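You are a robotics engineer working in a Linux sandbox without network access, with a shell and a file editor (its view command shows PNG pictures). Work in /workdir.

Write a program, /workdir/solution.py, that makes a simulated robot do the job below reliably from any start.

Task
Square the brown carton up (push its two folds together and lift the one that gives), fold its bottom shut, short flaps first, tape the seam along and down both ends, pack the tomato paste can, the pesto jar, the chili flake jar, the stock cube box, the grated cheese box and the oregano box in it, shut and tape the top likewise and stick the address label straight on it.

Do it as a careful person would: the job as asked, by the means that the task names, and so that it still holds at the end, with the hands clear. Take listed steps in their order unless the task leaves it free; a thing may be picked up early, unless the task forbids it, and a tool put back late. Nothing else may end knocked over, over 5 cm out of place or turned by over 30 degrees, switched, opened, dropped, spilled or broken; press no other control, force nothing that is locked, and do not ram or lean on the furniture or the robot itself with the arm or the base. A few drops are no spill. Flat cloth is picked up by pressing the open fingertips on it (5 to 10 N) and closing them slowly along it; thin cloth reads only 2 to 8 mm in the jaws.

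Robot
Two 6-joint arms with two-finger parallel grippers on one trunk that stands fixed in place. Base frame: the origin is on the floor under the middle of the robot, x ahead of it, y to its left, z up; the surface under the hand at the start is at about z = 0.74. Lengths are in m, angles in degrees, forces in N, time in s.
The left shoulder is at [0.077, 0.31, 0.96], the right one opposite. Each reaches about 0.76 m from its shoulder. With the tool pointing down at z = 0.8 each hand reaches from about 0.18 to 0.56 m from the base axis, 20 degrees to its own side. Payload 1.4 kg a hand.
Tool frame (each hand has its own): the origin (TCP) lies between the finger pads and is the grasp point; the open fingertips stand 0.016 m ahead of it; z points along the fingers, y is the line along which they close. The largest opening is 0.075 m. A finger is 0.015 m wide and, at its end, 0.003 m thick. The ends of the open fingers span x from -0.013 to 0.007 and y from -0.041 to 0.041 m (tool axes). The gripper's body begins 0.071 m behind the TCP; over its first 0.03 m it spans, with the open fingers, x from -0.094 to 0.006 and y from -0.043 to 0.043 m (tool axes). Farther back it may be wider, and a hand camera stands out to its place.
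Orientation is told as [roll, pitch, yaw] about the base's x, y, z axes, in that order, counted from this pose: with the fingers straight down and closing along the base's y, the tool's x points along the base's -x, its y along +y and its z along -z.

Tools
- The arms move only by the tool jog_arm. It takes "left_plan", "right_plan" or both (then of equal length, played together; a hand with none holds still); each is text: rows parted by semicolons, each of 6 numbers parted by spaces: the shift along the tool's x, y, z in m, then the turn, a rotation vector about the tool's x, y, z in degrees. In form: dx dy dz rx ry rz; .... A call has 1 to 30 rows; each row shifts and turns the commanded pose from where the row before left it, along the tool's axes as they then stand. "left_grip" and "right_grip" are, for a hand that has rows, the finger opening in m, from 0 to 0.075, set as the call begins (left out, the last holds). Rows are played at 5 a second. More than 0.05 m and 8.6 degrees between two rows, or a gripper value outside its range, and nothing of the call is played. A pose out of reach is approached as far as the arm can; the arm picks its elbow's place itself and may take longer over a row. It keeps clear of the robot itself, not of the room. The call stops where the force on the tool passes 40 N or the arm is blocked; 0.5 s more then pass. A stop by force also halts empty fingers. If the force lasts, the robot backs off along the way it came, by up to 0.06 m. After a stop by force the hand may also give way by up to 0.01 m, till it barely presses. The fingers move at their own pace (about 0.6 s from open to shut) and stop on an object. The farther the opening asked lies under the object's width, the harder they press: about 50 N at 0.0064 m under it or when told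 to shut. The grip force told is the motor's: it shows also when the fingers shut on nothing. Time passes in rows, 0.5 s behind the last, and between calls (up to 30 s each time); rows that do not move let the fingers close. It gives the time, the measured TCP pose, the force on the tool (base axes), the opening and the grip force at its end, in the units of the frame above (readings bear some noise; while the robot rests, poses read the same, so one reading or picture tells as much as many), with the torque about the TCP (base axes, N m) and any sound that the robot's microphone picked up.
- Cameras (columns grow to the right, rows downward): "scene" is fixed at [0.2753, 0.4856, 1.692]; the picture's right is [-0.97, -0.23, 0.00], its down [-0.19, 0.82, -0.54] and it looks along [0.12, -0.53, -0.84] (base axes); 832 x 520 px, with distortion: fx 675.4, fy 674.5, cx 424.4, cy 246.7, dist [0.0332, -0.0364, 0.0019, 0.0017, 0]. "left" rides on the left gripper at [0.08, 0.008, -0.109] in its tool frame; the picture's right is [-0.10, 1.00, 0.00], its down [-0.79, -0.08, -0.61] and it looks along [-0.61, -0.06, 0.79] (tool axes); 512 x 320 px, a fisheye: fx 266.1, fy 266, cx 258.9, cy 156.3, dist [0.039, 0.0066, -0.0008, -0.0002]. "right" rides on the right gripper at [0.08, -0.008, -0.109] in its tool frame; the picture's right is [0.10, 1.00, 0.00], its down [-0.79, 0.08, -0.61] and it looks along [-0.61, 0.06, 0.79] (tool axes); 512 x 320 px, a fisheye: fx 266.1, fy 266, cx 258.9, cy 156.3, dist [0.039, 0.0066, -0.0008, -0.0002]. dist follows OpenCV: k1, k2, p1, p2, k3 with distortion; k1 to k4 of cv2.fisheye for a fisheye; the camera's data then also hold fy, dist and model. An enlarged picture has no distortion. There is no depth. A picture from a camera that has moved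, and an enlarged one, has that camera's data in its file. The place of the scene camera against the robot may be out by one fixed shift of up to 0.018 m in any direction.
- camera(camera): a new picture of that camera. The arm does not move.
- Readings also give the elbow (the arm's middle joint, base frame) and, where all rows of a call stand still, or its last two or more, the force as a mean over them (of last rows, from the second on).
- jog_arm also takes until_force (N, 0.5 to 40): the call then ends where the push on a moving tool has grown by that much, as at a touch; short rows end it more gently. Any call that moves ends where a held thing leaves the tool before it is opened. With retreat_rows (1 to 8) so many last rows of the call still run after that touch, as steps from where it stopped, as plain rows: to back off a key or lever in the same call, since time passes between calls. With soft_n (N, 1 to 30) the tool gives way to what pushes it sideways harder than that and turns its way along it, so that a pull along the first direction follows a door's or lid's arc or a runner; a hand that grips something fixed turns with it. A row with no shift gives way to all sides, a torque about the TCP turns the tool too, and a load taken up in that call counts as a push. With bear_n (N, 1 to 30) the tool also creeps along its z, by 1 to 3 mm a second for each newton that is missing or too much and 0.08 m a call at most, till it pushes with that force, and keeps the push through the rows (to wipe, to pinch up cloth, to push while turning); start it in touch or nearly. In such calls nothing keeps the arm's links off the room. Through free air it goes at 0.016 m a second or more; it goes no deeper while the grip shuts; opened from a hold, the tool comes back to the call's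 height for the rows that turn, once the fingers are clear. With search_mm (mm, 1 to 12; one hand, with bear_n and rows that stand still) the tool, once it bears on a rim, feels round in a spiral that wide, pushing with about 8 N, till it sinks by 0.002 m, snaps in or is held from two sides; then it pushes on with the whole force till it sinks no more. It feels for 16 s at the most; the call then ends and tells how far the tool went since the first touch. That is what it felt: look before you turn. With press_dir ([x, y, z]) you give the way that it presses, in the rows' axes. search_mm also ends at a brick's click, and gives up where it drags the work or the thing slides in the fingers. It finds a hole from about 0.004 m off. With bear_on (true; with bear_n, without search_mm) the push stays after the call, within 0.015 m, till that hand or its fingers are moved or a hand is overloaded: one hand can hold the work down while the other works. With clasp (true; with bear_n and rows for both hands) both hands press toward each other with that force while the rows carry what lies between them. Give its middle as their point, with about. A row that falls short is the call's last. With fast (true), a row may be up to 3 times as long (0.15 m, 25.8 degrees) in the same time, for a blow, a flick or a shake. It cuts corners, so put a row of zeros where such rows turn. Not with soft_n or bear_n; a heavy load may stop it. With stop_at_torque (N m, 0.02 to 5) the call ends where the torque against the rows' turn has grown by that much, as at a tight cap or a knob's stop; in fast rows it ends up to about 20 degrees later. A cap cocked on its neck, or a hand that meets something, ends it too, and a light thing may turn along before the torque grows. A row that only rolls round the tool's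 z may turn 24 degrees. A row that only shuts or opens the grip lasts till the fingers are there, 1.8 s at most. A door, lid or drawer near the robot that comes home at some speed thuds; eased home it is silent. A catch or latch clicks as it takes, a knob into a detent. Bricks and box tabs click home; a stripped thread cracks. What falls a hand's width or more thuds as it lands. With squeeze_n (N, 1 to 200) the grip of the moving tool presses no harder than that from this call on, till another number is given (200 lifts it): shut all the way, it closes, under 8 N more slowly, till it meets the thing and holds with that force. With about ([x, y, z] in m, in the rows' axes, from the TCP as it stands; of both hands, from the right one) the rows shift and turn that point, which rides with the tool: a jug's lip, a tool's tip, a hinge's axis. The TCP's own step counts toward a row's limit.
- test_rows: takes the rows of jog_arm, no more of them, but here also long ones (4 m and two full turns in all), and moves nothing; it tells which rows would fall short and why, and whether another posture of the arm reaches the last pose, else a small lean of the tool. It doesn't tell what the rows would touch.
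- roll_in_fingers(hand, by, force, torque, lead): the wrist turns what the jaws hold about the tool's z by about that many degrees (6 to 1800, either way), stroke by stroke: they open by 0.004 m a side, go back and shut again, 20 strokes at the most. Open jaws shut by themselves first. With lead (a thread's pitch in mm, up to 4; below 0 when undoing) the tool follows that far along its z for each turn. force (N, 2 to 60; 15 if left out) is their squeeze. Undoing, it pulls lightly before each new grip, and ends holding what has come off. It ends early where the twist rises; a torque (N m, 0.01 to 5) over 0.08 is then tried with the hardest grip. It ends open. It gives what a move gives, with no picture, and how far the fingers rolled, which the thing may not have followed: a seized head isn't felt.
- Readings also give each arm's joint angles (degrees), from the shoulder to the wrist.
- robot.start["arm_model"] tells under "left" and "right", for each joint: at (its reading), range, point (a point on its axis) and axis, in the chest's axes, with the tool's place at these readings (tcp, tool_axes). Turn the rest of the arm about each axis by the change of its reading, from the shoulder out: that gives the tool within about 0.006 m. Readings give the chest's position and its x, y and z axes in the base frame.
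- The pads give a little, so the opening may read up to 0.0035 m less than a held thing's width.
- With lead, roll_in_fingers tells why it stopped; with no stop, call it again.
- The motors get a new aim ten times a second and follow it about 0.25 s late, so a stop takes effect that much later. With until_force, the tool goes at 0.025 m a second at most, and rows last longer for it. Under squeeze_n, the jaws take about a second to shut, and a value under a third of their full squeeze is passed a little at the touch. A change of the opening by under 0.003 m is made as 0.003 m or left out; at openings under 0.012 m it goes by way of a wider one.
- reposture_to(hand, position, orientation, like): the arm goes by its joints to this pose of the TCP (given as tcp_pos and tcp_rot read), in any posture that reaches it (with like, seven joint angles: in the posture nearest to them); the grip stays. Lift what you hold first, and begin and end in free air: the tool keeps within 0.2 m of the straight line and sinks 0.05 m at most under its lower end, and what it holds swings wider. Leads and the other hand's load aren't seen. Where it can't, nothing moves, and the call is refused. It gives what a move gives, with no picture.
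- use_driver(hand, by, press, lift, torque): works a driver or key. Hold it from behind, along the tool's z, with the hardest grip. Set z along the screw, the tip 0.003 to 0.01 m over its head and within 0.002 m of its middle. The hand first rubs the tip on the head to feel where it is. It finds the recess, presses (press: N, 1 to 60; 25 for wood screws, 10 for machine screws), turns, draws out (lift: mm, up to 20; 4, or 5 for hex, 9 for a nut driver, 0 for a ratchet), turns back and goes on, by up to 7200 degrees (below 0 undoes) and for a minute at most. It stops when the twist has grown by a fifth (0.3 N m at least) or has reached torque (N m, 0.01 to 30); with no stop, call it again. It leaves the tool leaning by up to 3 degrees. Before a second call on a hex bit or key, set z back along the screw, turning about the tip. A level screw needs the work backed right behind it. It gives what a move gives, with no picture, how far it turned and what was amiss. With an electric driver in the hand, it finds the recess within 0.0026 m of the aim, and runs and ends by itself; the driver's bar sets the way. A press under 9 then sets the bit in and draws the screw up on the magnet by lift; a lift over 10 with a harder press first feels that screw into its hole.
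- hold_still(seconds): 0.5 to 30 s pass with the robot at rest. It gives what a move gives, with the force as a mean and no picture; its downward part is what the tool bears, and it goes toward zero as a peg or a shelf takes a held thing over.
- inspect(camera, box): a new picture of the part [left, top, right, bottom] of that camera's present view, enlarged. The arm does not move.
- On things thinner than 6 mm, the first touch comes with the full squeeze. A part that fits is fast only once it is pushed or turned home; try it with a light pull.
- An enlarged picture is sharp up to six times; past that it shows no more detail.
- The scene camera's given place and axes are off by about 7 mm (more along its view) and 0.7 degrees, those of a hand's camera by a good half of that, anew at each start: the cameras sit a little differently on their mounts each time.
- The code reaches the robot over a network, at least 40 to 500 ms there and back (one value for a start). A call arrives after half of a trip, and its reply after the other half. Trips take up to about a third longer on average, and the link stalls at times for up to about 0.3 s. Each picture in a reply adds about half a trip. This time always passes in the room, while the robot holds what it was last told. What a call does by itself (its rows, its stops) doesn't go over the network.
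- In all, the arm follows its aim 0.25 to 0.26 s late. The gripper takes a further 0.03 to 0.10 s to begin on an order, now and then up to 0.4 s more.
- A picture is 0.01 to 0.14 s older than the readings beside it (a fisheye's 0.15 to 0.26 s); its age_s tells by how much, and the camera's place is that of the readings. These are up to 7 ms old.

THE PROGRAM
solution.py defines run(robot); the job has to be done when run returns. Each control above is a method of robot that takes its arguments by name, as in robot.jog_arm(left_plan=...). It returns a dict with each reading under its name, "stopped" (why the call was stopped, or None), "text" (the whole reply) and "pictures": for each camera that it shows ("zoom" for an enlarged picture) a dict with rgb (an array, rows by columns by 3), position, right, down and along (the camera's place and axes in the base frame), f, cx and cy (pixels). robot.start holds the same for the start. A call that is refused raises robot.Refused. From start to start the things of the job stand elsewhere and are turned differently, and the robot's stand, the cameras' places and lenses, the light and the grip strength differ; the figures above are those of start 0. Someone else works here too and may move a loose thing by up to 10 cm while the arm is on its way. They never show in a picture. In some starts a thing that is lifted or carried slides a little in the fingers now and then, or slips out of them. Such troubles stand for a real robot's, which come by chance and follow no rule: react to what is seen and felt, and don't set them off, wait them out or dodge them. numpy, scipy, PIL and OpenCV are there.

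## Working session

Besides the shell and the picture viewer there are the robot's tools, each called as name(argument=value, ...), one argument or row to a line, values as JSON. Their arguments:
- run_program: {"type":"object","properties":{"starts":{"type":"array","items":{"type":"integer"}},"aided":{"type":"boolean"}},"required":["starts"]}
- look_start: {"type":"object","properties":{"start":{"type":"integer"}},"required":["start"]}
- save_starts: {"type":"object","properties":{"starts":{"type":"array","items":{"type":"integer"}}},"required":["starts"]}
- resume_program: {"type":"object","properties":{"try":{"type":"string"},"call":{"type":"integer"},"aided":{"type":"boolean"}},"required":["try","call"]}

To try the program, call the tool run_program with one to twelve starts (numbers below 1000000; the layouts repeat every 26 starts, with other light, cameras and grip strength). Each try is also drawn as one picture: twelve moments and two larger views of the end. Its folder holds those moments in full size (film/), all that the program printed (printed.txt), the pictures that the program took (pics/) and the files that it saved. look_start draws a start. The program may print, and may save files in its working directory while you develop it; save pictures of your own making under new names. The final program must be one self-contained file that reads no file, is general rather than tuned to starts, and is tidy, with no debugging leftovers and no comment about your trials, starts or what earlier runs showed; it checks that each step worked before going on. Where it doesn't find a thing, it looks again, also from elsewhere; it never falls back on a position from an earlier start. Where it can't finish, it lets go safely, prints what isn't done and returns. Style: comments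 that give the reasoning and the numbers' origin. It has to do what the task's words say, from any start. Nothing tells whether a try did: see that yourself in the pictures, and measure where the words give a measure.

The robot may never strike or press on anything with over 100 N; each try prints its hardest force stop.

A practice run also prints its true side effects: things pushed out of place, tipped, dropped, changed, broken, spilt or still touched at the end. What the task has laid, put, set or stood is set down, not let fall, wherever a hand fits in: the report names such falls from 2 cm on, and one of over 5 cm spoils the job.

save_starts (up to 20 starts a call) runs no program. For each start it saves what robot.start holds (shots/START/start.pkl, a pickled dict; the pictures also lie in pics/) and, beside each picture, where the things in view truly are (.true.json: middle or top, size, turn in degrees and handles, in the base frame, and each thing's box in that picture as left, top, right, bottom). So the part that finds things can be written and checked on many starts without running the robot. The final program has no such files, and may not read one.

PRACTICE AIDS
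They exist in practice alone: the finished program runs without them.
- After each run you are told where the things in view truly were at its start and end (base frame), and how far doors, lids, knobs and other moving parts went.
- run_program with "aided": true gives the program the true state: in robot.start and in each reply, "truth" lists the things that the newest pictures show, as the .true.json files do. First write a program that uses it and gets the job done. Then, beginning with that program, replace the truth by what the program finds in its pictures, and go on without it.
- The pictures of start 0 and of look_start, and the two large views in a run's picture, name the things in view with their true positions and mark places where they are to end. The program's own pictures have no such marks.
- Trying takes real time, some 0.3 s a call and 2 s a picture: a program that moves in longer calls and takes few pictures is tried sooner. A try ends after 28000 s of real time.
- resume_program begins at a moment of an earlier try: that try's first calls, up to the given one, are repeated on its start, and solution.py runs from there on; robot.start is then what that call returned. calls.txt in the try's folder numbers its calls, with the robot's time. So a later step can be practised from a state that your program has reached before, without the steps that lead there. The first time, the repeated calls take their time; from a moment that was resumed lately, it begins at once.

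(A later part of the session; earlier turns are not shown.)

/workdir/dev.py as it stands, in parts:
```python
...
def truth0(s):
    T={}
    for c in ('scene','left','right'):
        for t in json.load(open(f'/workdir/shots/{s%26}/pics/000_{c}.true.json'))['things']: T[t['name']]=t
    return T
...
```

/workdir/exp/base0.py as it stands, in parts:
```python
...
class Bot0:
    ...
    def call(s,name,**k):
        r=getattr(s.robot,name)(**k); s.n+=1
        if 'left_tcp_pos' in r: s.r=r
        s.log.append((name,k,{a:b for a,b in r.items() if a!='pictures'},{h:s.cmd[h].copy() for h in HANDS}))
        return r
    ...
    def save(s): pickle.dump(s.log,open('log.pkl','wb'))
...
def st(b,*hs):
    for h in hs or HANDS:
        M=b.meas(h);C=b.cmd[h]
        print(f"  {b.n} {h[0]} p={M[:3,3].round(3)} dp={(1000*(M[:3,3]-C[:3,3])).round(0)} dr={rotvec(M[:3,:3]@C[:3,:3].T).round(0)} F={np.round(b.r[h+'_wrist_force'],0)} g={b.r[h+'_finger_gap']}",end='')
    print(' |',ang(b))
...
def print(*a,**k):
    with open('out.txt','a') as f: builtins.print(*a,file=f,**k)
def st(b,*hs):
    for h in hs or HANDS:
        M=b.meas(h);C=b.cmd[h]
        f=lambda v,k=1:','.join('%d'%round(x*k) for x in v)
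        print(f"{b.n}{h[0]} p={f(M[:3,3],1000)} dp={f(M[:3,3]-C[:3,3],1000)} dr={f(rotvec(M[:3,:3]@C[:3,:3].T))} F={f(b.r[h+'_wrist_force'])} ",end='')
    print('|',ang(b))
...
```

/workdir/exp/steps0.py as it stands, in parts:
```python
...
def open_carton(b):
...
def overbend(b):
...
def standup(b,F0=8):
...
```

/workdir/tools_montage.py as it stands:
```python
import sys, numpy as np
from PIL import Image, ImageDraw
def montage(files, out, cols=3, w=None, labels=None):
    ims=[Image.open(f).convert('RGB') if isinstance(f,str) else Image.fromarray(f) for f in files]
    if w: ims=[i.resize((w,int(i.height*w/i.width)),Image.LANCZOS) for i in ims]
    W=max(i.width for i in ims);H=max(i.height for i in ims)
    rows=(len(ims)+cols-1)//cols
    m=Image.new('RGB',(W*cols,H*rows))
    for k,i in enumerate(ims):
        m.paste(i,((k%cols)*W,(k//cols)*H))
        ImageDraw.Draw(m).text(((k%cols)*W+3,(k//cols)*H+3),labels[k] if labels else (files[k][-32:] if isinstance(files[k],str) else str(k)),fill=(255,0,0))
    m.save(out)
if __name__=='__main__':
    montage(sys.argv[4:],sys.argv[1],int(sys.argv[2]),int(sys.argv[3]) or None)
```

```bash
cd /workdir; ls; ls runs | tail -5; wc -l exp/*.py src/*.py
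```

```text
dev.py
dry.py
exp
last.sh
mk0.sh
pics
runs
shots
solution.py
src
start0
tmp
tools_montage.py
026_start24
027_start37
028_start37
029_start37
030_start37
  161 exp/base0.py
   13 exp/e1.py
   13 exp/e10.py
   20 exp/e11.py
   25 exp/e12.py
   19 exp/e13.py
   17 exp/e14.py
   15 exp/e15.py
   18 exp/e2.py
   19 exp/e3.py
   12 exp/e4.py
   22 exp/e5.py
   26 exp/e6.py
   39 exp/e7.py
   11 exp/e8.py
   13 exp/e9.py
   78 exp/steps0.py
   64 src/cam.py
  156 src/kin.py
  741 total
```

```bash
cd /workdir; cat exp/base0.py; cat exp/steps0.py; cat exp/e13.py; cat mk0.sh dry.py
```

```text
import pickle, time
np.set_printoptions(precision=4,suppress=True,linewidth=170)
def q6(r,h):
    q=r[h+'_joint angles']; return np.array(q[:2]+q[3:])
class Bot0:
    def __init__(s,robot):
        s.robot=robot; s.r=robot.start; s.cmd={h:s.meas(h) for h in HANDS}; s.n=0; s.log=[]
    def meas(s,h): return pose(s.r[h+'_tcp_pos'],rpy_to_axes(s.r[h+'_tcp_rot']))
    def call(s,name,**k):
        r=getattr(s.robot,name)(**k); s.n+=1
        if 'left_tcp_pos' in r: s.r=r
        s.log.append((name,k,{a:b for a,b in r.items() if a!='pictures'},{h:s.cmd[h].copy() for h in HANDS}))
        return r
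    def rows(s,h,poses):
        out=[];A=s.cmd[h]
        for B in poses:
            D=inv(A)@B; out.append(' '.join('%.5f'%v for v in [*D[:3,3],*rotvec(D[:3,:3])])); A=B
        return ';'.join(out)
    def jpath(s,h,B,step=0.04,ang=7.0,n=None):
        qa,qb=inverse(h,s.cmd[h]),inverse(h,B)
        m=n or 1
        while True:
            P=[forward(h,qa+(qb-qa)*(i+1)/m) for i in range(m)]
            ok=all(np.linalg.norm((inv(a)@b)[:3,3])<step and np.linalg.norm(rotvec((inv(a)@b)[:3,:3]))<ang for a,b in zip([s.cmd[h]]+P,P))
            if ok: return P
            m+=1
    def lpath(s,h,B,step=0.04,ang=7.0,A=None):
        A=s.cmd[h] if A is None else A
        D=inv(A)@B; m=int(max(np.linalg.norm(D[:3,3])/step,np.linalg.norm(rotvec(D[:3,:3]))/ang))+1
        return [blend(A,B,(i+1)/m) for i in range(m)]
    def play(s,paths,grip={},**kw):
        n=max(len(p) for p in paths.values())
        for h,p in paths.items():
            for i,T in enumerate(p):
                q=inverse(h,T)
                assert q is not None and min((q-Q_LOW).min(),(Q_HIGH-q).min())>0,(h,i,len(p),q,T)
        paths={h:p+[p[-1]]*(n-len(p)) for h,p in paths.items()}
        for i in range(0,n,30):
            k={h+'_plan':s.rows(h,p[i:i+30]) for h,p in paths.items()}
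            k.update({h+'_grip':g for h,g in grip.items()})
            for h,p in paths.items(): s.cmd[h]=p[i:i+30][-1]
            r=s.call('jog_arm',**k,**kw)
            extra=[a for a in r if 'reach' in a or 'short' in a]
            if r['stopped'] or extra: print('STOP',(r['stopped'] or '')[:70],[(a,r[a]) for a in extra])
            if r['stopped']: break
        return r
    def err(s,h):
        M=s.meas(h);C=s.cmd[h]
        qi=inverse(h,C)
        return f"{s.n} t={s.r['t']} {h} p={M[:3,3]} dp={(1000*(M[:3,3]-C[:3,3])).round(1)} dr={rotvec(M[:3,:3]@C[:3,:3].T).round(1)} dq={(q6(s.r,h)-qi).round(1)} F={s.r[h+'_wrist_force']} gap={s.r[h+'_finger_gap']}"
    def save(s): pickle.dump(s.log,open('log.pkl','wb'))
CAM_IN_TOOL={h:pose([0.08,0.008*SIDE[h],-0.109],np.column_stack([unit([-0.0985*SIDE[h],0.995,0]),np.cross(unit([-0.608,-0.06*SIDE[h],0.792]),unit([-0.0985*SIDE[h],0.995,0])),unit([-0.608,-0.06*SIDE[h],0.792])])) for h in HANDS}
def aim(h,target,direction,dist,xhint,up=18):
    """tool pose whose camera sees target 'up' degrees above its axis, from given direction"""
    d=unit(direction)
    dt=rot(Y,up)@vec(-0.608,0,0.792)
    A=axes(dt,y=Y); B=axes(d,x=xhint)
    R=B@A.T
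    c=np.asarray(target)-d*dist
    return pose(c-R@CAM_IN_TOOL[h][:3,3],R)
def ang(b):
    T={t['name']:t for t in b.r.get('truth',[])}
    s=''
    if 'brown carton' in T: c=T['brown carton']; s+=f"C{c['centre']} y{c['yaw']} t{c['tilt']} "
    for n,t in T.items():
        if 'now' in t: s+=''.join(w[0] for w in n.split()[2:])+'=%g '%t['now']
    return s
def tipT(p,R,tip): return pose(np.asarray(p)-R@np.asarray(tip),R)
def touch(b,h,d,f=4):
    C=b.cmd[h]; r=b.play({h:b.lpath(h,shifted(C,d),step=0.004)},until_force=f)
    if r['stopped']: b.cmd[h]=pose(b.meas(h)[:3,3],C[:3,:3])
    print(b.err(h))
def st(b,*hs):
    for h in hs or HANDS:
        M=b.meas(h);C=b.cmd[h]
        print(f"  {b.n} {h[0]} p={M[:3,3].round(3)} dp={(1000*(M[:3,3]-C[:3,3])).round(0)} dr={rotvec(M[:3,:3]@C[:3,:3].T).round(0)} F={np.round(b.r[h+'_wrist_force'],0)} g={b.r[h+'_finger_gap']}",end='')
    print(' |',ang(b))
import builtins
def print(*a,**k):
    with open('out.txt','a') as f: builtins.print(*a,file=f,**k)
def st(b,*hs):
    for h in hs or HANDS:
        M=b.meas(h);C=b.cmd[h]
        f=lambda v,k=1:','.join('%d'%round(x*k) for x in v)
        print(f"{b.n}{h[0]} p={f(M[:3,3],1000)} dp={f(M[:3,3]-C[:3,3],1000)} dr={f(rotvec(M[:3,:3]@C[:3,:3].T))} F={f(b.r[h+'_wrist_force'])} ",end='')
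    print('|',ang(b))
def ang(b):
    T={t['name']:t for t in b.r.get('truth',[])}
    s=''
    if 'brown carton' in T: c=T['brown carton']; s+=f"C{','.join('%d'%round(1000*x) for x in c['centre'])} y{c['yaw']:g} t{c['tilt']} "
    for n,t in sorted(T.items()):
        if 'now' in t and (abs(t['now'])>0.5 or 'wall' in n): s+=''.join(w[0] for w in n.split()[2:])+'=%g '%t['now']
    return s
KP=vec(400,400,400,12,12,12)
def ff(h,T,F,tip=(0,0,0.016),M=(0,0,0)):
    q=inverse(h,T); J=jacobian(h,q,apply(T,tip))
    return forward(h,q+np.degrees(J.T@np.r_[F,M]/KP))
def resume(robot,run,n):
    b=Bot0(robot); L=pickle.load(open(f'/workdir/runs/{run}/log.pkl','rb'))
    b.log=L[:n]; b.n=n; b.cmd={h:L[n-1][3][h].copy() for h in HANDS}; b.r=dict(L[n-1][2]); return b
def tru(b,name):
    return {t['name']:t for t in b.r['truth']}.get(name)
def force(b,h,tip=(0,0,0.016),dirs=None):
    q=q6(b.r,h); dq=np.radians(q-inverse(h,b.cmd[h])); J=jacobian(h,q,apply(b.meas(h),tip))
    A=J[:3,3:].T
    if dirs is not None: A=A@np.array(dirs).T
    return np.linalg.lstsq(A,12*dq[3:],rcond=0.1)[0].round(1)
def look(b,h,target,d,dist,xh,zoom=None):
    T=aim(h,target,d,dist,vec(*xh))
    assert joint_margin(h,T)>1,(inverse(h,T))
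    b.play({h:b.jpath(h,T)+[T]})
def snap(b,cam,target=None,size=0.1):
    V=View(b.call('camera',camera=cam)['pictures'][cam]) if target is None or cam not in b.views or cam!='scene' else b.views[cam]
    b.views[cam]=V
    if target is not None:
        c=V.project(np.asarray(target)); w=V.f[0]*size/np.linalg.norm(V.T[:3,3]-target)
        c=np.clip(c,[w,w*0.63],[V.w-w,V.h-w*0.63])
        b.call('inspect',camera=cam,box=[int(c[0]-w),int(c[1]-w*0.63),int(c[0]+w),int(c[1]+w*0.63)])
Bot0.views={}
ROLLER=vec(0.182,-0.033,-0.006)   # in tool frame
def gunT(p,alpha,az=0):
    a=math.radians(alpha)
    return tipT(p,rot(Z,az)@axes(X,x=vec(0,-math.cos(a),-math.sin(a))),ROLLER)
ROLLER=vec(0.1915,0.033,-0.006); GCOM=vec(0.07,-0.015,-0.006); GW=4.5
def gff(T,F=(0,0,0),h='right'):
    q=inverse(h,T)
    tau=jacobian(h,q,apply(T,GCOM))[:3].T@vec(0,0,GW)+jacobian(h,q,apply(T,ROLLER))[:3].T@np.asarray(F,float)
    return forward(h,q+np.degrees(tau/KP))
def gforce(b,h='right'):
    q=q6(b.r,h); M=b.meas(h); dq=np.radians(inverse(h,b.cmd[h])-q)
    tau=KP*dq-jacobian(h,q,apply(M,GCOM))[:3].T@vec(0,0,GW)
    J=jacobian(h,q,apply(M,ROLLER))[:3].T
    W=np.array([.05,.05,.05,1,1,1])
    return np.linalg.lstsq(J*W[:,None],tau*W,rcond=None)[0]
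def mm(v,k=1000): return ','.join('%d'%round(x*k) for x in v)
def gst(b):
    M=b.meas('right'); x=M[:3,0]
    print(b.n,'roller',mm(apply(M,ROLLER)),'alpha %.0f'%math.degrees(math.atan2(-x[2],np.cross(Z,M[:3,2])@-x)),'push',np.round(gforce(b),1),'F',b.r['right_wrist_force'],[ (k,v) for k,v in b.r.items() if 'sound' in k or 'heard' in k])
def dense(b,h,poses,step=0.04,ang=7):
    out=[];A=b.cmd[h]
    for B in poses: out+=b.lpath(h,B,step,ang,A); A=B
    return out
def zoom(b,target,size=0.12,cam='scene'):
    if cam not in b.views or cam!='scene': b.views[cam]=View(b.call('camera',camera=cam)['pictures'][cam])
    V=b.views[cam]; c=V.project(np.asarray(target)); w=V.f[0]*size/np.linalg.norm(V.T[:3,3]-target)
    c=np.clip(c,[w,w*0.63],[V.w-w,V.h-w*0.63])
    return b.call('inspect',camera=cam,box=[int(c[0]-w),int(c[1]-w*0.63),int(c[0]+w),int(c[1]+w*0.63)])
def claspR(h,Q,beta,gam,sgn):
    u=Q@Y; s=SIDE[h]; d=Q@rot(Y,beta)@X
    z=-s*u*math.cos(math.radians(gam))+d*math.sin(math.radians(gam))
    return axes(z,x=-s*u*sgn) if sgn else axes(z,x=Q@rot(Y,beta)@-Z)
def flaps(b):
    s=''
    for t in b.r.get('truth',[]):
        if 'now' in t: s+=''.join(w[0] for w in t['name'].split()[2:])+'=%g '%t['now']
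    return s
def resume(robot,run,n):
    b=Bot0(robot); L=pickle.load(open(f'/workdir/runs/{run}/log.pkl','rb'))
    b.log=L[:n]; b.n=n; b.cmd={h:L[n-1][3][h].copy() for h in HANDS}; b.r={}
    for e in L[:n]: b.r.update({k:v for k,v in e[2].items() if 'reach' not in k})
    return b
L,R='left','right'
def wallang(b):
    T={t['name']:t for t in b.r['truth']}
    for n in ('left wall','right wall'):
        if 'brown carton '+n in T: return T['brown carton '+n]['now']
    return 180-T['brown carton back wall']['now']
def open_carton(b):
    c=tru(b,'brown carton'); Q=rot(Z,c['yaw']+90); c0=vec(*c['centre'][:2],0.74); u=Q@Y; v=Q@X
    RL=Q@rot(X,-20)@DOWN; RR=Q@rot(X,10)@DOWN
    tl=vec(0,-0.003,0.016); tr=vec(0,-0.0375,0.016); tip={L:tl,R:tr}
    T={L:tipT(c0+0.128*u,RL,tl),R:tipT(c0-0.298*u,RR,tr)}
    b.play({h:b.jpath(h,shifted(T[h],[0,0,0.14])) for h in HANDS},grip={L:0.0,R:0.075})
    b.play({h:b.lpath(h,shifted(T[h],[0,0,0.02])) for h in HANDS})
    for h in HANDS:
        touch(b,h,[0,0,-0.05],8); T[h]=b.cmd[h].copy()
    for hl,hr in ((2.5,9),(1,8),(3.5,8),(2,7),(3,11),(1,10)):
        print('trial',hl,hr)
        B={L:shifted(T[L],Z*hl/1000),R:shifted(T[R],Z*hr/1000)}
        b.play({h:[B[h]] for h in HANDS})
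        A={L:shifted(B[L],-0.009*u),R:shifted(B[R],0.009*u)}
        b.play({h:[ff(h,A[h],-SIDE[h]*u*F,tip[h]) for F in (0,0,3,7)] for h in HANDS})
        b.play({R:[ff(R,shifted(A[R],[0,0,dz]),u*7,tr) for dz in (0.005,0.01,0.015)]})
        for F in (12,16,20,23):
            b.play({L:[ff(L,A[L],-u*F,tl)],R:[ff(R,shifted(A[R],[0,0,0.015]),u*F,tr)]}); print(F,ang(b))
            if wallang(b)>3: break
        if wallang(b)>3: break
        b.play({h:[ff(h,A[h],-SIDE[h]*u*F,tip[h]) for F in (22,15,8,0)]+[B[h]] for h in HANDS})
    A={L:pose(b.meas(L)[:3,3],RL),R:pose(b.meas(R)[:3,3],RR)}
    a0=math.radians(wallang(b))
    def arc(a): 
        a=math.radians(a)
        return u*0.17*(math.cos(a0)-math.cos(a))+Z*0.17*(math.sin(a)-math.sin(a0))
    def go(a,F):
        sh=-u*max(0,min(a-30,60))*0.0008
        RL=Q@rot(X,-20-max(0,min(a-50,70))*0.5)@DOWN
        d=unit(u*(0.24+0.17*math.cos(math.radians(a)))-Z*0.17*math.sin(math.radians(a)))
        return ff(L,tipT(apply(A[L],tl)+sh,RL,tl),-u*F,tl),ff(R,shifted(A[R],arc(a)+sh),d*F,tr)
    P=[go(a,F) for a,F in ((12,12),(18,9),(25,7),(30,6),(35,6),(40,5),(45,5),(50,5),(55,5),(60,5),(65,5),(70,5),(75,5),(80,5),(85,5))]
    b.play({L:[p[0] for p in P],R:[p[1] for p in P]}); st(b)
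def overbend(b):
    c=tru(b,'brown carton'); Q=rot(Z,c['yaw']+90); u=Q@Y
    ti=vec(0,0.039,0.016); P0=apply(b.meas(R),ti)
    RR=lambda t:Q@rot(X,t)@DOWN
    P0[2]=0.74+0.17+0.013
    b.play({R:[ff(R,tipT(P0,RR(10),ti),3*u-F*Z,ti) for F in (0,3,6,8)]}); st(b)
    b.play({L:dense(b,L,[shifted(b.cmd[L],0.05*u+0.02*Z),shifted(b.cmd[L],0.10*u+0.12*Z)])})
    b.play({L:b.jpath(L,pose([0.35,0.33,1.0],DOWN))})
    def go(a,F):
        r=math.radians(a); return ff(R,tipT(P0+0.17*(-math.cos(r)*u+(math.sin(r)-1)*Z),RR(max(0,10-(a-90)*0.4)),ti),F,ti)
    b.play({R:[go(a,(3*u-8*Z)*max(0,(130-a)/40)-4*Z*min(1,(a-90)/40)) for a in range(95,141,5)]}); st(b,R)
    b.play({R:[shifted(go(a,0*Z),Z*0.003) for a in range(135,90,-5)]})
    b.play({R:dense(b,R,[pose(b.cmd[R][:3,3]+0.04*Z,rot(Y,-15)@DOWN)])})
    b.play({R:b.jpath(R,pose([0.44,-0.36,1.0],rot(Y,-30)@DOWN))})
    b.call('camera',camera='scene'); st(b,R)
def standup(b,F0=8):
    c=tru(b,'brown carton'); phi0=c['yaw']+90; Q=rot(Z,phi0); u=Q@Y
    th=math.radians(wallang(b)); C0=vec(*c['centre'][:2],0.743)+0.085*(Z*math.sin(th)-u*math.cos(th)); C1=vec(0.43,-0.06,0.74+0.085+0.0505); phi1=-7
    tip={L:vec(0.005,0,0.016),R:vec(0.005,0,0.016)}
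    def P(h,C,phi,turn,out,F):
        Q=rot(Z,phi); u=Q@Y
        Rm=claspR(h,Q,17+turn,42,1)
        return ff(h,tipT(C+SIDE[h]*u*(0.1235+out),Rm,tip[h]),-SIDE[h]*u*F+Z*F*0.07,tip[h])
    def S():
        T={t['name']:t for t in b.r['truth']}; w=T.get('brown carton right wall') or T.get('brown carton left wall')
        print(b.n,b.r['left_wrist_force'],b.r['right_wrist_force'],w['now'],w['centre'],w['axis'])
    b.play({h:b.jpath(h,shifted(P(h,C0,phi0,0,0.06,0),0.07*Z)) for h in HANDS},grip={L:0.075,R:0.075})
    b.play({h:dense(b,h,[P(h,C0,phi0,0,0.04,0),P(h,C0,phi0,0,0.02,0)],0.02) for h in HANDS})
    b.play({h:[P(h,C0,phi0,0,o,F) for o,F in ((0.012,0),(0.006,0),(0,0),(0,3),(0,6),(0,F0))] for h in HANDS}); S()
    n=5
    b.play({h:[P(h,C0+Z*0.09*(i+1)/n,phi0,0,0,F0) for i in range(n)] for h in HANDS}); S()
    n=20
    for k in range(10):
        b.play({h:[P(h,C0+0.09*Z+(C1-C0-0.06*Z)*(i+1)/n,phi0+(phi1-phi0)*(i+1)/n,90*(i+1)/n,0,F0) for i in range(2*k,2*k+2)] for h in HANDS}); S()
    n=5
    b.play({h:[P(h,C1+Z*0.03*(1-(i+1)/n),phi1,90,0,F0) for i in range(n)] for h in HANDS}); S()
    b.play({h:[P(h,C1,phi1,90,o,F) for o,F in ((0,4),(0,0),(0.015,0),(0.03,0))] for h in HANDS}); S()
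    b.play({h:b.jpath(h,pose([0.4,-0.06+SIDE[h]*0.26,1.03],rot(Y,-35)@DOWN)) for h in HANDS})
    b.call('camera',camera='scene'); print(flaps(b))
def run(robot):
    b=resume(robot,'029_start37',22); L,R='left','right'
    phi0=-5; Q=rot(Z,phi0); u=Q@Y
    C0=vec(0.457,-0.130,0.828+0.09)+0.0044*u
    tip={L:vec(0.005,0,0.016),R:vec(0.005,0,0.016)}
    def P(h,C,turn,out,F):
        Rm=claspR(h,Q,17+turn,42,1)
        return ff(h,tipT(C+SIDE[h]*u*(0.1235+out),Rm,tip[h]),-SIDE[h]*u*F+Z*0.7,tip[h])
    def S():
        T={t['name']:t for t in b.r['truth']}; w=T.get('brown carton right wall') or T.get('brown carton left wall')
        print(b.n,b.r['left_wrist_force'],b.r['left_moment'],b.r['right_wrist_force'],b.r['right_moment'],w['now'],w['centre'],w['axis'])
        return w['now']
    t=0
    while t<90:
        n=2 if t<20 else 10
        b.play({h:[P(h,C0+u*0.05*(t+i+1)/90,t+i+1,0,10) for i in range(n)] for h in HANDS}); t+=n
        if S()<80: break
    b.call('camera',camera='scene')
    b.save()
#!/bin/bash
cat /workdir/src/kin.py /workdir/src/cam.py /workdir/exp/base0.py "$@" > /workdir/solution.py
# dry run of an exploration script: ideal robot, no physics
import os,sys,pickle,builtins
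os.makedirs('/workdir/tmp/dry',exist_ok=True); os.chdir('/workdir/tmp/dry')
if os.path.exists('out.txt'): os.remove('out.txt')
G={}; exec(open('/workdir/solution.py').read(),G)
import json,numpy as np
start=pickle.load(open(f'/workdir/shots/{sys.argv[1]}/start.pkl','rb'))
T={}
for c in ('scene','left','right'):
    for t in json.load(open(f'/workdir/shots/{sys.argv[1]}/pics/000_{c}.true.json'))['things']: T[t['name']]=t
start['truth']=list(T.values())
class R: pass
robot=R(); robot.start=start
def call(s,name,**k):
    s.n+=1; r=dict(s.r); r['pictures']=dict(start['pictures']); r['pictures']['zoom']=start['pictures']['left']; r['stopped']=None
    r={a:b for a,b in r.items() if 'reach' not in a}
    for h in ('left','right'):
        C=s.cmd[h]; r[h+'_tcp_pos']=list(C[:3,3]); r[h+'_tcp_rot']=list(G['axes_to_rpy'](C[:3,:3])); q=list(G['inverse'](h,C)); r[h+'_joint angles']=q[:2]+[0]+q[2:]
    s.r=r; return r
G['Bot0'].call=call; G['Bot0'].save=lambda s:None
G['run'](robot); builtins.print('dry ok')
```

```bash
cd /workdir; cat src/kin.py src/cam.py dev.py; cat exp/e14.py exp/e15.py; cat runs/030_start37/out.txt; ls runs/030_start37
```

```text
import math
import numpy as np
import cv2
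from scipy.spatial.transform import Rotation
from scipy.optimize import least_squares

X, Y, Z = np.eye(3)
DOWN = np.diag([-1.0, 1.0, -1.0])      # tool axes with the fingers straight down
HANDS = ('left', 'right')
SIDE = {'left': 1.0, 'right': -1.0}


def vec(*a):
    return np.array(a, float)


def unit(v):
    v = np.asarray(v, float)
    return v / np.linalg.norm(v, axis=-1, keepdims=True)


def rot(axis, deg):
    return Rotation.from_rotvec(unit(axis) * math.radians(deg)).as_matrix()


def rotvec(R):
    return np.degrees(Rotation.from_matrix(R).as_rotvec())


def from_rotvec(v):
    return Rotation.from_rotvec(np.radians(v)).as_matrix()


def wrap(deg, period=360.0):
    return (deg + period / 2) % period - period / 2


def pose(p, R=None):
    T = np.eye(4)
    T[:3, 3] = p
    if R is not None:
        T[:3, :3] = R
    return T


def inv(T):
    return pose(-T[:3, :3].T @ T[:3, 3], T[:3, :3].T)


def apply(T, p):
    return np.asarray(p, float) @ T[:3, :3].T + T[:3, 3]


def shifted(T, d):
    return pose(T[:3, 3] + np.asarray(d, float), T[:3, :3])


def turned(T, axis, deg, about):
    R = rot(axis, deg)
    return pose(R @ (T[:3, 3] - about) + about, R @ T[:3, :3])


def axes(z, x=None, y=None):
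    """Tool axes from the finger direction z and, roughly, the tool's x or y."""
    z = unit(z)
    if x is None:
        x = np.cross(y, z)
    x = unit(x - z * np.dot(x, z))
    return np.column_stack([x, np.cross(z, x), z])


def rpy_to_axes(rpy):
    return Rotation.from_euler('xyz', rpy, degrees=True).as_matrix() @ DOWN


def axes_to_rpy(R):
    return Rotation.from_matrix(R @ DOWN.T).as_euler('xyz', degrees=True)


def blend(A, B, s):
    return pose(A[:3, 3] + s * (B[:3, 3] - A[:3, 3]),
                A[:3, :3] @ from_rotvec(s * rotvec(A[:3, :3].T @ B[:3, :3])))


# Arm geometry: robot.start["arm_model"] unwound to the readings (0, 0, 90, 0, 90, 0), base frame.
Q_ZERO = vec(0, 0, 90, 0, 90, 0)
Q_LOW = vec(-148, -88, 2, -88, 2, -118)
Q_HIGH = vec(173, 118, 175, 88, 178, 118)
UPPER_ARM, FOREARM, FOREARM_BEND = 0.264, math.hypot(0.245, 0.06), math.atan2(0.06, 0.245)
WRIST_LINK = 0.074
WRIST_IN_TOOL = vec(-0.044, 0, -0.1664)


def joint_lines(hand):
    s = SIDE[hand]
    y = 0.3 * s
    points = np.array([[0.06, y, 0.919], [0.08, y, 0.96], [0.08, y, 1.224], [0.325, y, 1.284],
                       [0.399, y, 1.284], [0.399, y, 1.284]])
    return points, np.array([-s * Z, Y, Y, Y, s * Z, -s * X])


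def link_frames(hand, q):
    """How each of the six links has moved from the zero posture, and the tool's pose."""
    points, dirs = joint_lines(hand)
    T, frames = np.eye(4), []
    for p, a, dq in zip(points, dirs, np.radians(np.asarray(q, float) - Q_ZERO)):
        K = np.array([[0, -a[2], a[1]], [a[2], 0, -a[0]], [-a[1], a[0], 0]])
        R = np.eye(3) + math.sin(dq) * K + (1 - math.cos(dq)) * K @ K
        T = T @ pose(p - R @ p, R)
        frames.append(T)
    return frames, T @ pose([0.5654, 0.3 * SIDE[hand], 1.24], np.column_stack([-Z, Y, X]))


def forward(hand, q):
    return link_frames(hand, q)[1]


def inverse(hand, T):
    """Joint angles (elbow up) that put the tool at T, limits not applied; None if too far."""
    s = SIDE[hand]
    w = apply(T, WRIST_IN_TOOL) - [0.06, 0.3 * s, 0.96]
    heading = math.atan2(w[1], w[0])
    c, n = math.cos(heading), math.sin(heading)
    R = np.array([[c, n, 0], [-n, c, 0], [0, 0, 1]]) @ T[:3, :3]
    yaw = math.asin(max(-1.0, min(1.0, R[1, 2])))
    pitch = math.atan2(-R[2, 2], R[0, 2])
    a = math.hypot(w[0], w[1]) - 0.02 - WRIST_LINK * math.cos(pitch)
    b = w[2] + WRIST_LINK * math.sin(pitch)
    cos_elbow = (a * a + b * b - UPPER_ARM ** 2 - FOREARM ** 2) / (2 * UPPER_ARM * FOREARM)
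    if abs(cos_elbow) > 1:
        return None
    elbow = math.acos(cos_elbow)
    lean = math.atan2(a, b) - math.atan2(FOREARM * math.sin(elbow), UPPER_ARM + FOREARM * cos_elbow)
    elbow += FOREARM_BEND
    up = vec(math.sin(pitch), 0, math.cos(pitch))
    roll = math.atan2(R[:, 1] @ up, -R[:, 0] @ up)
    return np.degrees([-s * heading, lean, elbow, wrap(pitch - lean - elbow + math.pi / 2, 2 * math.pi),
                       math.pi / 2 + s * yaw, -s * roll])


def joint_margin(hand, T):
    """Degrees left to the nearest joint limit (a nearly straight elbow counts as one)."""
    q = inverse(hand, T)
    if q is None:
        return -90.0
    return min((q - Q_LOW).min(), (Q_HIGH - q).min(), q[2] - 24)


def jacobian(hand, q, point):
    """Rows: speed of a point that rides with the tool, then the tool's turning speed, per joint (rad)."""
    points, dirs = joint_lines(hand)
    J = np.zeros((6, 6))
    for i, F in enumerate(link_frames(hand, q)[0]):
        a = F[:3, :3] @ dirs[i]
        J[:3, i], J[3:, i] = np.cross(a, point - apply(F, points[i])), a
    return J
class View:
    """One picture with its camera model; T is the camera's pose (right, down, along) in the base frame."""

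    def __init__(self, pic):
        self.rgb = np.ascontiguousarray(pic['rgb'])
        self.h, self.w = self.rgb.shape[:2]
        U, _, Vt = np.linalg.svd(np.column_stack([pic['right'], pic['down'], pic['along']]))
        self.T = pose(pic['position'], U @ Vt)
        self.f = vec(pic['f'], pic.get('fy', pic['f']))
        self.c = vec(pic['cx'], pic['cy'])
        self.model = pic.get('model')
        self.dist = np.asarray(pic.get('dist', np.zeros(5)), float)

    def _distort(self, xy):
        if self.model != 'radial':
            return xy
        k1, k2, p1, p2, k3 = self.dist
        x, y = xy[..., 0], xy[..., 1]
        r2 = np.minimum(x * x + y * y, 1.2)
        k = 1 + r2 * (k1 + r2 * (k2 + r2 * k3))
        return np.stack([x * k + 2 * p1 * x * y + p2 * (r2 + 2 * x * x),
                         y * k + p1 * (r2 + 2 * y * y) + 2 * p2 * x * y], -1)

    def _bend(self, angle):
        a2 = angle * angle
        k = self.dist
        return 1 + a2 * (k[0] + a2 * (k[1] + a2 * (k[2] + a2 * k[3])))

    def project(self, points, T=None):
        p = apply(inv(self.T if T is None else T), points)
        if self.model == 'fisheye':
            r = np.maximum(np.hypot(p[..., 0], p[..., 1]), 1e-9)
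            angle = np.minimum(np.arctan2(r, p[..., 2]), 1.8)
            xy = p[..., :2] * (angle * self._bend(angle) / r)[..., None]
        else:
            xy = self._distort(p[..., :2] / np.maximum(p[..., 2:], 1e-3))
        return xy * self.f + self.c

    def rays(self, pixels):
        seen = (np.asarray(pixels, float) - self.c) / self.f
        if self.model == 'fisheye':
            r = np.maximum(np.linalg.norm(seen, axis=-1), 1e-9)
            angle = r
            for _ in range(8):
                angle = r / self._bend(angle)
            d = np.concatenate([seen * (np.sin(angle) / r)[..., None], np.cos(angle)[..., None]], -1)
        else:
            xy = seen
            for _ in range(8):
                xy = xy + seen - self._distort(xy)
            d = unit(np.concatenate([xy, np.ones_like(xy[..., :1])], -1))
        return d @ self.T[:3, :3].T

    def on_plane(self, pixels, height):
        d = self.rays(pixels)
        return self.T[:3, 3] + d * ((height - self.T[2, 3]) / d[..., 2])[..., None]

    def inside(self, pixels, border=0):
        u, v = pixels[..., 0], pixels[..., 1]
        return (u >= border) & (v >= border) & (u <= self.w - 1 - border) & (v <= self.h - 1 - border)

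    def sample(self, pixels, image=None):
        m = np.asarray(pixels, np.float32)
        return cv2.remap(self.rgb if image is None else image, m[..., 0], m[..., 1], cv2.INTER_LINEAR)
import sys, os, json, pickle, glob
sys.path.insert(0,'/workdir')
exec(open('/workdir/src/kin.py').read()); exec(open('/workdir/src/cam.py').read())
from PIL import Image, ImageDraw
from tools_montage import montage
np.set_printoptions(precision=4,suppress=True,linewidth=170)
def loadview(f):
    d=json.load(open(f[:-4]+'.json')); d['rgb']=np.array(Image.open(f).convert('RGB')); return View(d)
def q6(r,h):
    q=r[h+'_joint angles']; return np.array(q[:2]+q[3:])
def truth0(s):
    T={}
    for c in ('scene','left','right'):
        for t in json.load(open(f'/workdir/shots/{s%26}/pics/000_{c}.true.json'))['things']: T[t['name']]=t
    return T
def last(n=1):
    return sorted(glob.glob('/workdir/runs/*'),key=lambda f:int(os.path.basename(f).split('_')[0]))[-n]
def run(robot):
    b=Bot0(robot); L,R='left','right'
    tip=vec(0.005,0,0.016)
    def S(t): print(t,b.n,(q6(b.r,R)-inverse(R,b.cmd[R]))[3:].round(1),b.r['right_wrist_force'],mm(apply(b.meas(R),tip)),ang(b))
    TL=tipT([0.39,0.09,0.752],DOWN,(0,0,0.016))
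    b.play({L:b.jpath(L,shifted(TL,0.1*Z))},grip={L:0.075})
    b.play({L:dense(b,L,[shifted(TL,0.01*Z),ff(L,shifted(TL,-0.005*Z),-20*Z)],0.02)}); st(b,L)
    for name,Rm,g in (('vert',DOWN,0),('tilt42',axes(vec(math.sin(math.radians(-20)),0,-1),x=-X),0),('side',rot(X,40)@DOWN,0),('edge',rot(X,40)@rot(Z,-90)@DOWN,0.075)):
        p=vec(0.39,-0.2,0.7535)
        b.play({R:b.jpath(R,tipT(p+0.06*Z,Rm,tip))},grip={R:g})
        b.play({R:dense(b,R,[tipT(p+0.01*Z,Rm,tip)],0.02)}); S(name)
        b.play({R:[ff(R,tipT(p-0.002*Z,Rm,tip),-F*Z,tip) for F in (0,4,8)]}); S('press')
        d=X if name in('side','edge') else Y
        for k in (1,2,3):
            b.play({R:[ff(R,tipT(p-0.002*Z+d*0.005*(3*k-i),Rm,tip),-8*Z,tip) for i in (2,1,0)]}); S('drag%d'%(15*k))
        b.play({R:dense(b,R,[shifted(b.cmd[R],0.06*Z)])})
    b.save()
def run(robot):
    b=resume(robot,'027_start37',13)
    try:
        c=tru(b,'brown carton'); Q=rot(Z,c['yaw']+90); u=Q@Y
        b.call('hold_still',seconds=10); st(b,R)
        C=b.cmd[R]
        def go(a):
            r=math.radians(a); r0=math.radians(140)
            return shifted(C,0.17*((math.cos(r0)-math.cos(r))*u+(math.sin(r)-math.sin(r0))*Z)+0.003*Z)
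        b.play({R:[go(a) for a in range(135,90,-5)]})
        b.play({R:dense(b,R,[pose(b.cmd[R][:3,3]+0.04*Z,rot(Y,-15)@DOWN)])}); st(b,R)
        b.play({R:b.jpath(R,pose([0.44,-0.36,1.0],rot(Y,-30)@DOWN))})
        b.call('camera',camera='scene'); st(b,R)
        standup(b,10)
    finally: b.save()
23 [4.0, 6.1, -3.5] [-0.2, 0.13, 0.22] [-1.9, -6.4, -1.3] [0.14, -0.04, -0.12] 90.0 [0.44, -0.245, 0.921] [-0.99, 0.12, 0.04]
24 [2.8, 8.2, -2.0] [-0.25, 0.04, 0.13] [-1.2, -7.1, -2.7] [0.2, -0.09, -0.08] 90.0 [0.44, -0.244, 0.921] [-0.99, 0.12, 0.08]
25 [2.2, 7.2, -4.1] [-0.22, -0.02, 0.19] [-1.4, -7.5, -1.3] [0.15, -0.11, -0.1] 90.1 [0.44, -0.242, 0.921] [-0.99, 0.12, 0.12]
26 [-0.5, 0.8, -2.4] [0.03, -0.04, 0.07] [0.2, -1.4, -1.4] [-0.05, -0.04, -0.04] 70.8 [0.433, -0.235, 0.916] [-0.99, 0.17, 0.01]
calls.txt
film
film.png
log.pkl
out.txt
pics
printed.txt
solution.py
```

View /workdir/start0/pics/000_scene.png

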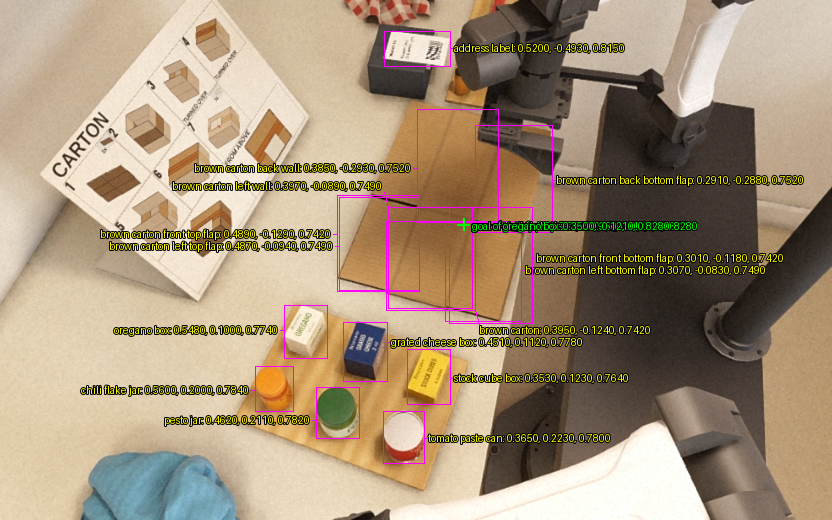

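```bash
cd /workdir; python3 - <<'E'
s=open('exp/steps0.py').read()
s=s.replace("""for a in range(95,141,5)]}); st(b,R)
""","""for a in range(95,141,5)]}); st(b,R)
    b.call('hold_still',seconds=9)
""")
open('exp/steps0.py','w').write(s)
E
cat > exp/e16.py <<'E'
def run(robot):
    b=Bot0(robot)
    try:
        open_carton(b); overbend(b); standup(b,8)
    finally: b.save()
E
python3 - <<'E'
exec(open('/workdir/dev.py').read())
for s in range(26):
    T=truth0(s); c=T.get('brown carton')
    print(s, c and (c['centre'][:2], c['yaw']+90))
E
```

```text
0 ([0.395, -0.124], -4.0)
1 ([0.462, -0.07], 7.0)
2 ([0.483, -0.138], -13.0)
3 ([0.511, 0.081], -9.0)
4 None
5 ([0.4, -0.092], 28.0)
6 ([0.431, 0.081], 4.0)
7 ([0.451, -0.115], 5.0)
8 ([0.49, -0.107], -8.0)
9 ([0.481, -0.006], 19.0)
10 ([0.419, 0.063], 25.0)
11 ([0.457, -0.085], -6.0)
12 ([0.463, 0.03], 25.0)
13 ([0.42, -0.121], 35.0)
14 ([0.362, -0.038], 2.0)
15 ([0.496, 0.046], 9.0)
16 ([0.509, -0.037], -11.0)
17 ([0.493, 0.009], 8.0)
18 ([0.463, 0.039], 11.0)
19 ([0.496, 0.062], 1.0)
20 ([0.438, -0.092], 26.0)
21 ([0.427, 0.019], 4.0)
22 None
23 None
24 ([0.39, 0.01], 0.0)
25 ([0.39, 0.01], 0.0)
```

```bash
cd /workdir; ./mk0.sh exp/steps0.py exp/e16.py; sed -i 's/^def wallang(b):/def wallang(b):/' solution.py; python3 dry.py 7 2>&1 | tail -3
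```

```text
       [-0.7285, -0.0255, -0.6845, -0.0022],
       [ 0.2173, -0.9563, -0.1956,  0.818 ],
       [ 0.    ,  0.    ,  0.    ,  1.    ]]))
```

```bash
cd /workdir; python3 dry.py 7 2>&1 | tail -14 | cut -c1-200; python3 dry.py 8 2>&1 | tail -5| cut -c1-200;  python3 dry.py 0 2>&1 | tail -5| cut -c1-200
```

```text
Traceback (most recent call last):
  File "/workdir/dry.py", line 21, in <module>
    G['run'](robot); builtins.print('dry ok')
    ~~~~~~~~^^^^^^^
  File "<string>", line 464, in run
  File "<string>", line 448, in standup
  File "<string>", line 256, in play
AssertionError: ('left', 19, 20, array([ 28.638 ,  55.9502, 134.4367, -88.6836,  74.678 ,  99.6673]), array([[-0.6497, -0.2913,  0.7022,  0.4344],
       [-0.7285, -0.0255, -0.6845, -0.0022],
       [ 0.2173, -0.9563, -0.1956,  0.818 ],
       [ 0.    ,  0.    ,  0.    ,  1.    ]]))
    ~~~~~~~~^^^^^^^
  File "<string>", line 464, in run
  File "<string>", line 393, in open_carton
  File "<string>", line 243, in jpath
TypeError: unsupported operand type(s) for -: 'NoneType' and 'float'
  File "<string>", line 256, in play
AssertionError: ('left', 20, 21, array([ 29.2122,  55.6308, 137.8253, -91.1326,  66.436 ,  97.809 ]), array([[-0.7556, -0.2917,  0.5865,  0.3963],
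       [-0.6179,  0.0204, -0.786 , -0.01  ],
       [ 0.2173, -0.9563, -0.1956,  0.818 ],
       [ 0.    ,  0.    ,  0.    ,  1.    ]]))
```

```bash
cd /workdir; sed -i 's/th=math.radians(wallang(b)); C0/th=math.radians(wallang(b) or 90); C0/' exp/steps0.py; ./mk0.sh exp/steps0.py exp/e16.py; python3 dry.py 7 2>&1 | tail -5 | cut -c1-200
```

```text
  File "<string>", line 256, in play
AssertionError: ('left', 19, 20, array([ 28.638 ,  55.9502, 134.4367, -88.6836,  74.678 ,  99.6673]), array([[-0.6497, -0.2913,  0.7022,  0.4344],
       [-0.7285, -0.0255, -0.6845, -0.0022],
       [ 0.2173, -0.9563, -0.1956,  0.818 ],
       [ 0.    ,  0.    ,  0.    ,  1.    ]]))
```

```bash
cd /workdir; sed -i 's/wallang(b) or 90/wallang(b) if wallang(b)>30 else 90/' exp/steps0.py; ./mk0.sh exp/steps0.py exp/e16.py; python3 dry.py 7 2>&1 | tail -5 | cut -c1-200
```

```text
  File "<string>", line 256, in play
AssertionError: ('left', 2, 5, array([ 17.1793,  47.3494, 144.8761, -89.5957,  63.4746,  97.0859]), array([[-0.6497, -0.2913,  0.7022,  0.4283],
       [-0.7285, -0.0255, -0.6845,  0.0675],
       [ 0.2173, -0.9563, -0.1956,  0.8475],
       [ 0.    ,  0.    ,  0.    ,  1.    ]]))
```

```bash
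cd /workdir; sed -i 's/def standup(b,F0=8):/def standup(b,F0=8,B0=17):/; s/claspR(h,Q,17+turn,42,1)/claspR(h,Q,B0+turn,42,1)/' exp/steps0.py; sed -i 's/standup(b,8)/standup(b,8,25)/' exp/e16.py; ./mk0.sh exp/steps0.py exp/e16.py; python3 dry.py 7 2>&1 | tail -7 | cut -c1-200; tail -4 tmp/dry/out.txt | cut -c1-150
```

```text
dry ok
76 [-0.2, 0.1, 0.0] [-0.6, 0.2, 0.7] 2.0 [0.448, -0.08, 0.749] [-1.0, -0.09, 0.0]
77 [-0.2, 0.1, 0.0] [-0.6, 0.2, 0.7] 2.0 [0.448, -0.08, 0.749] [-1.0, -0.09, 0.0]
78 [-0.2, 0.1, 0.0] [-0.6, 0.2, 0.7] 2.0 [0.448, -0.08, 0.749] [-1.0, -0.09, 0.0]
fbf=0 lbf=0 bbf=0 lw=2 bw=178 ltf=0 ftf=0 
```

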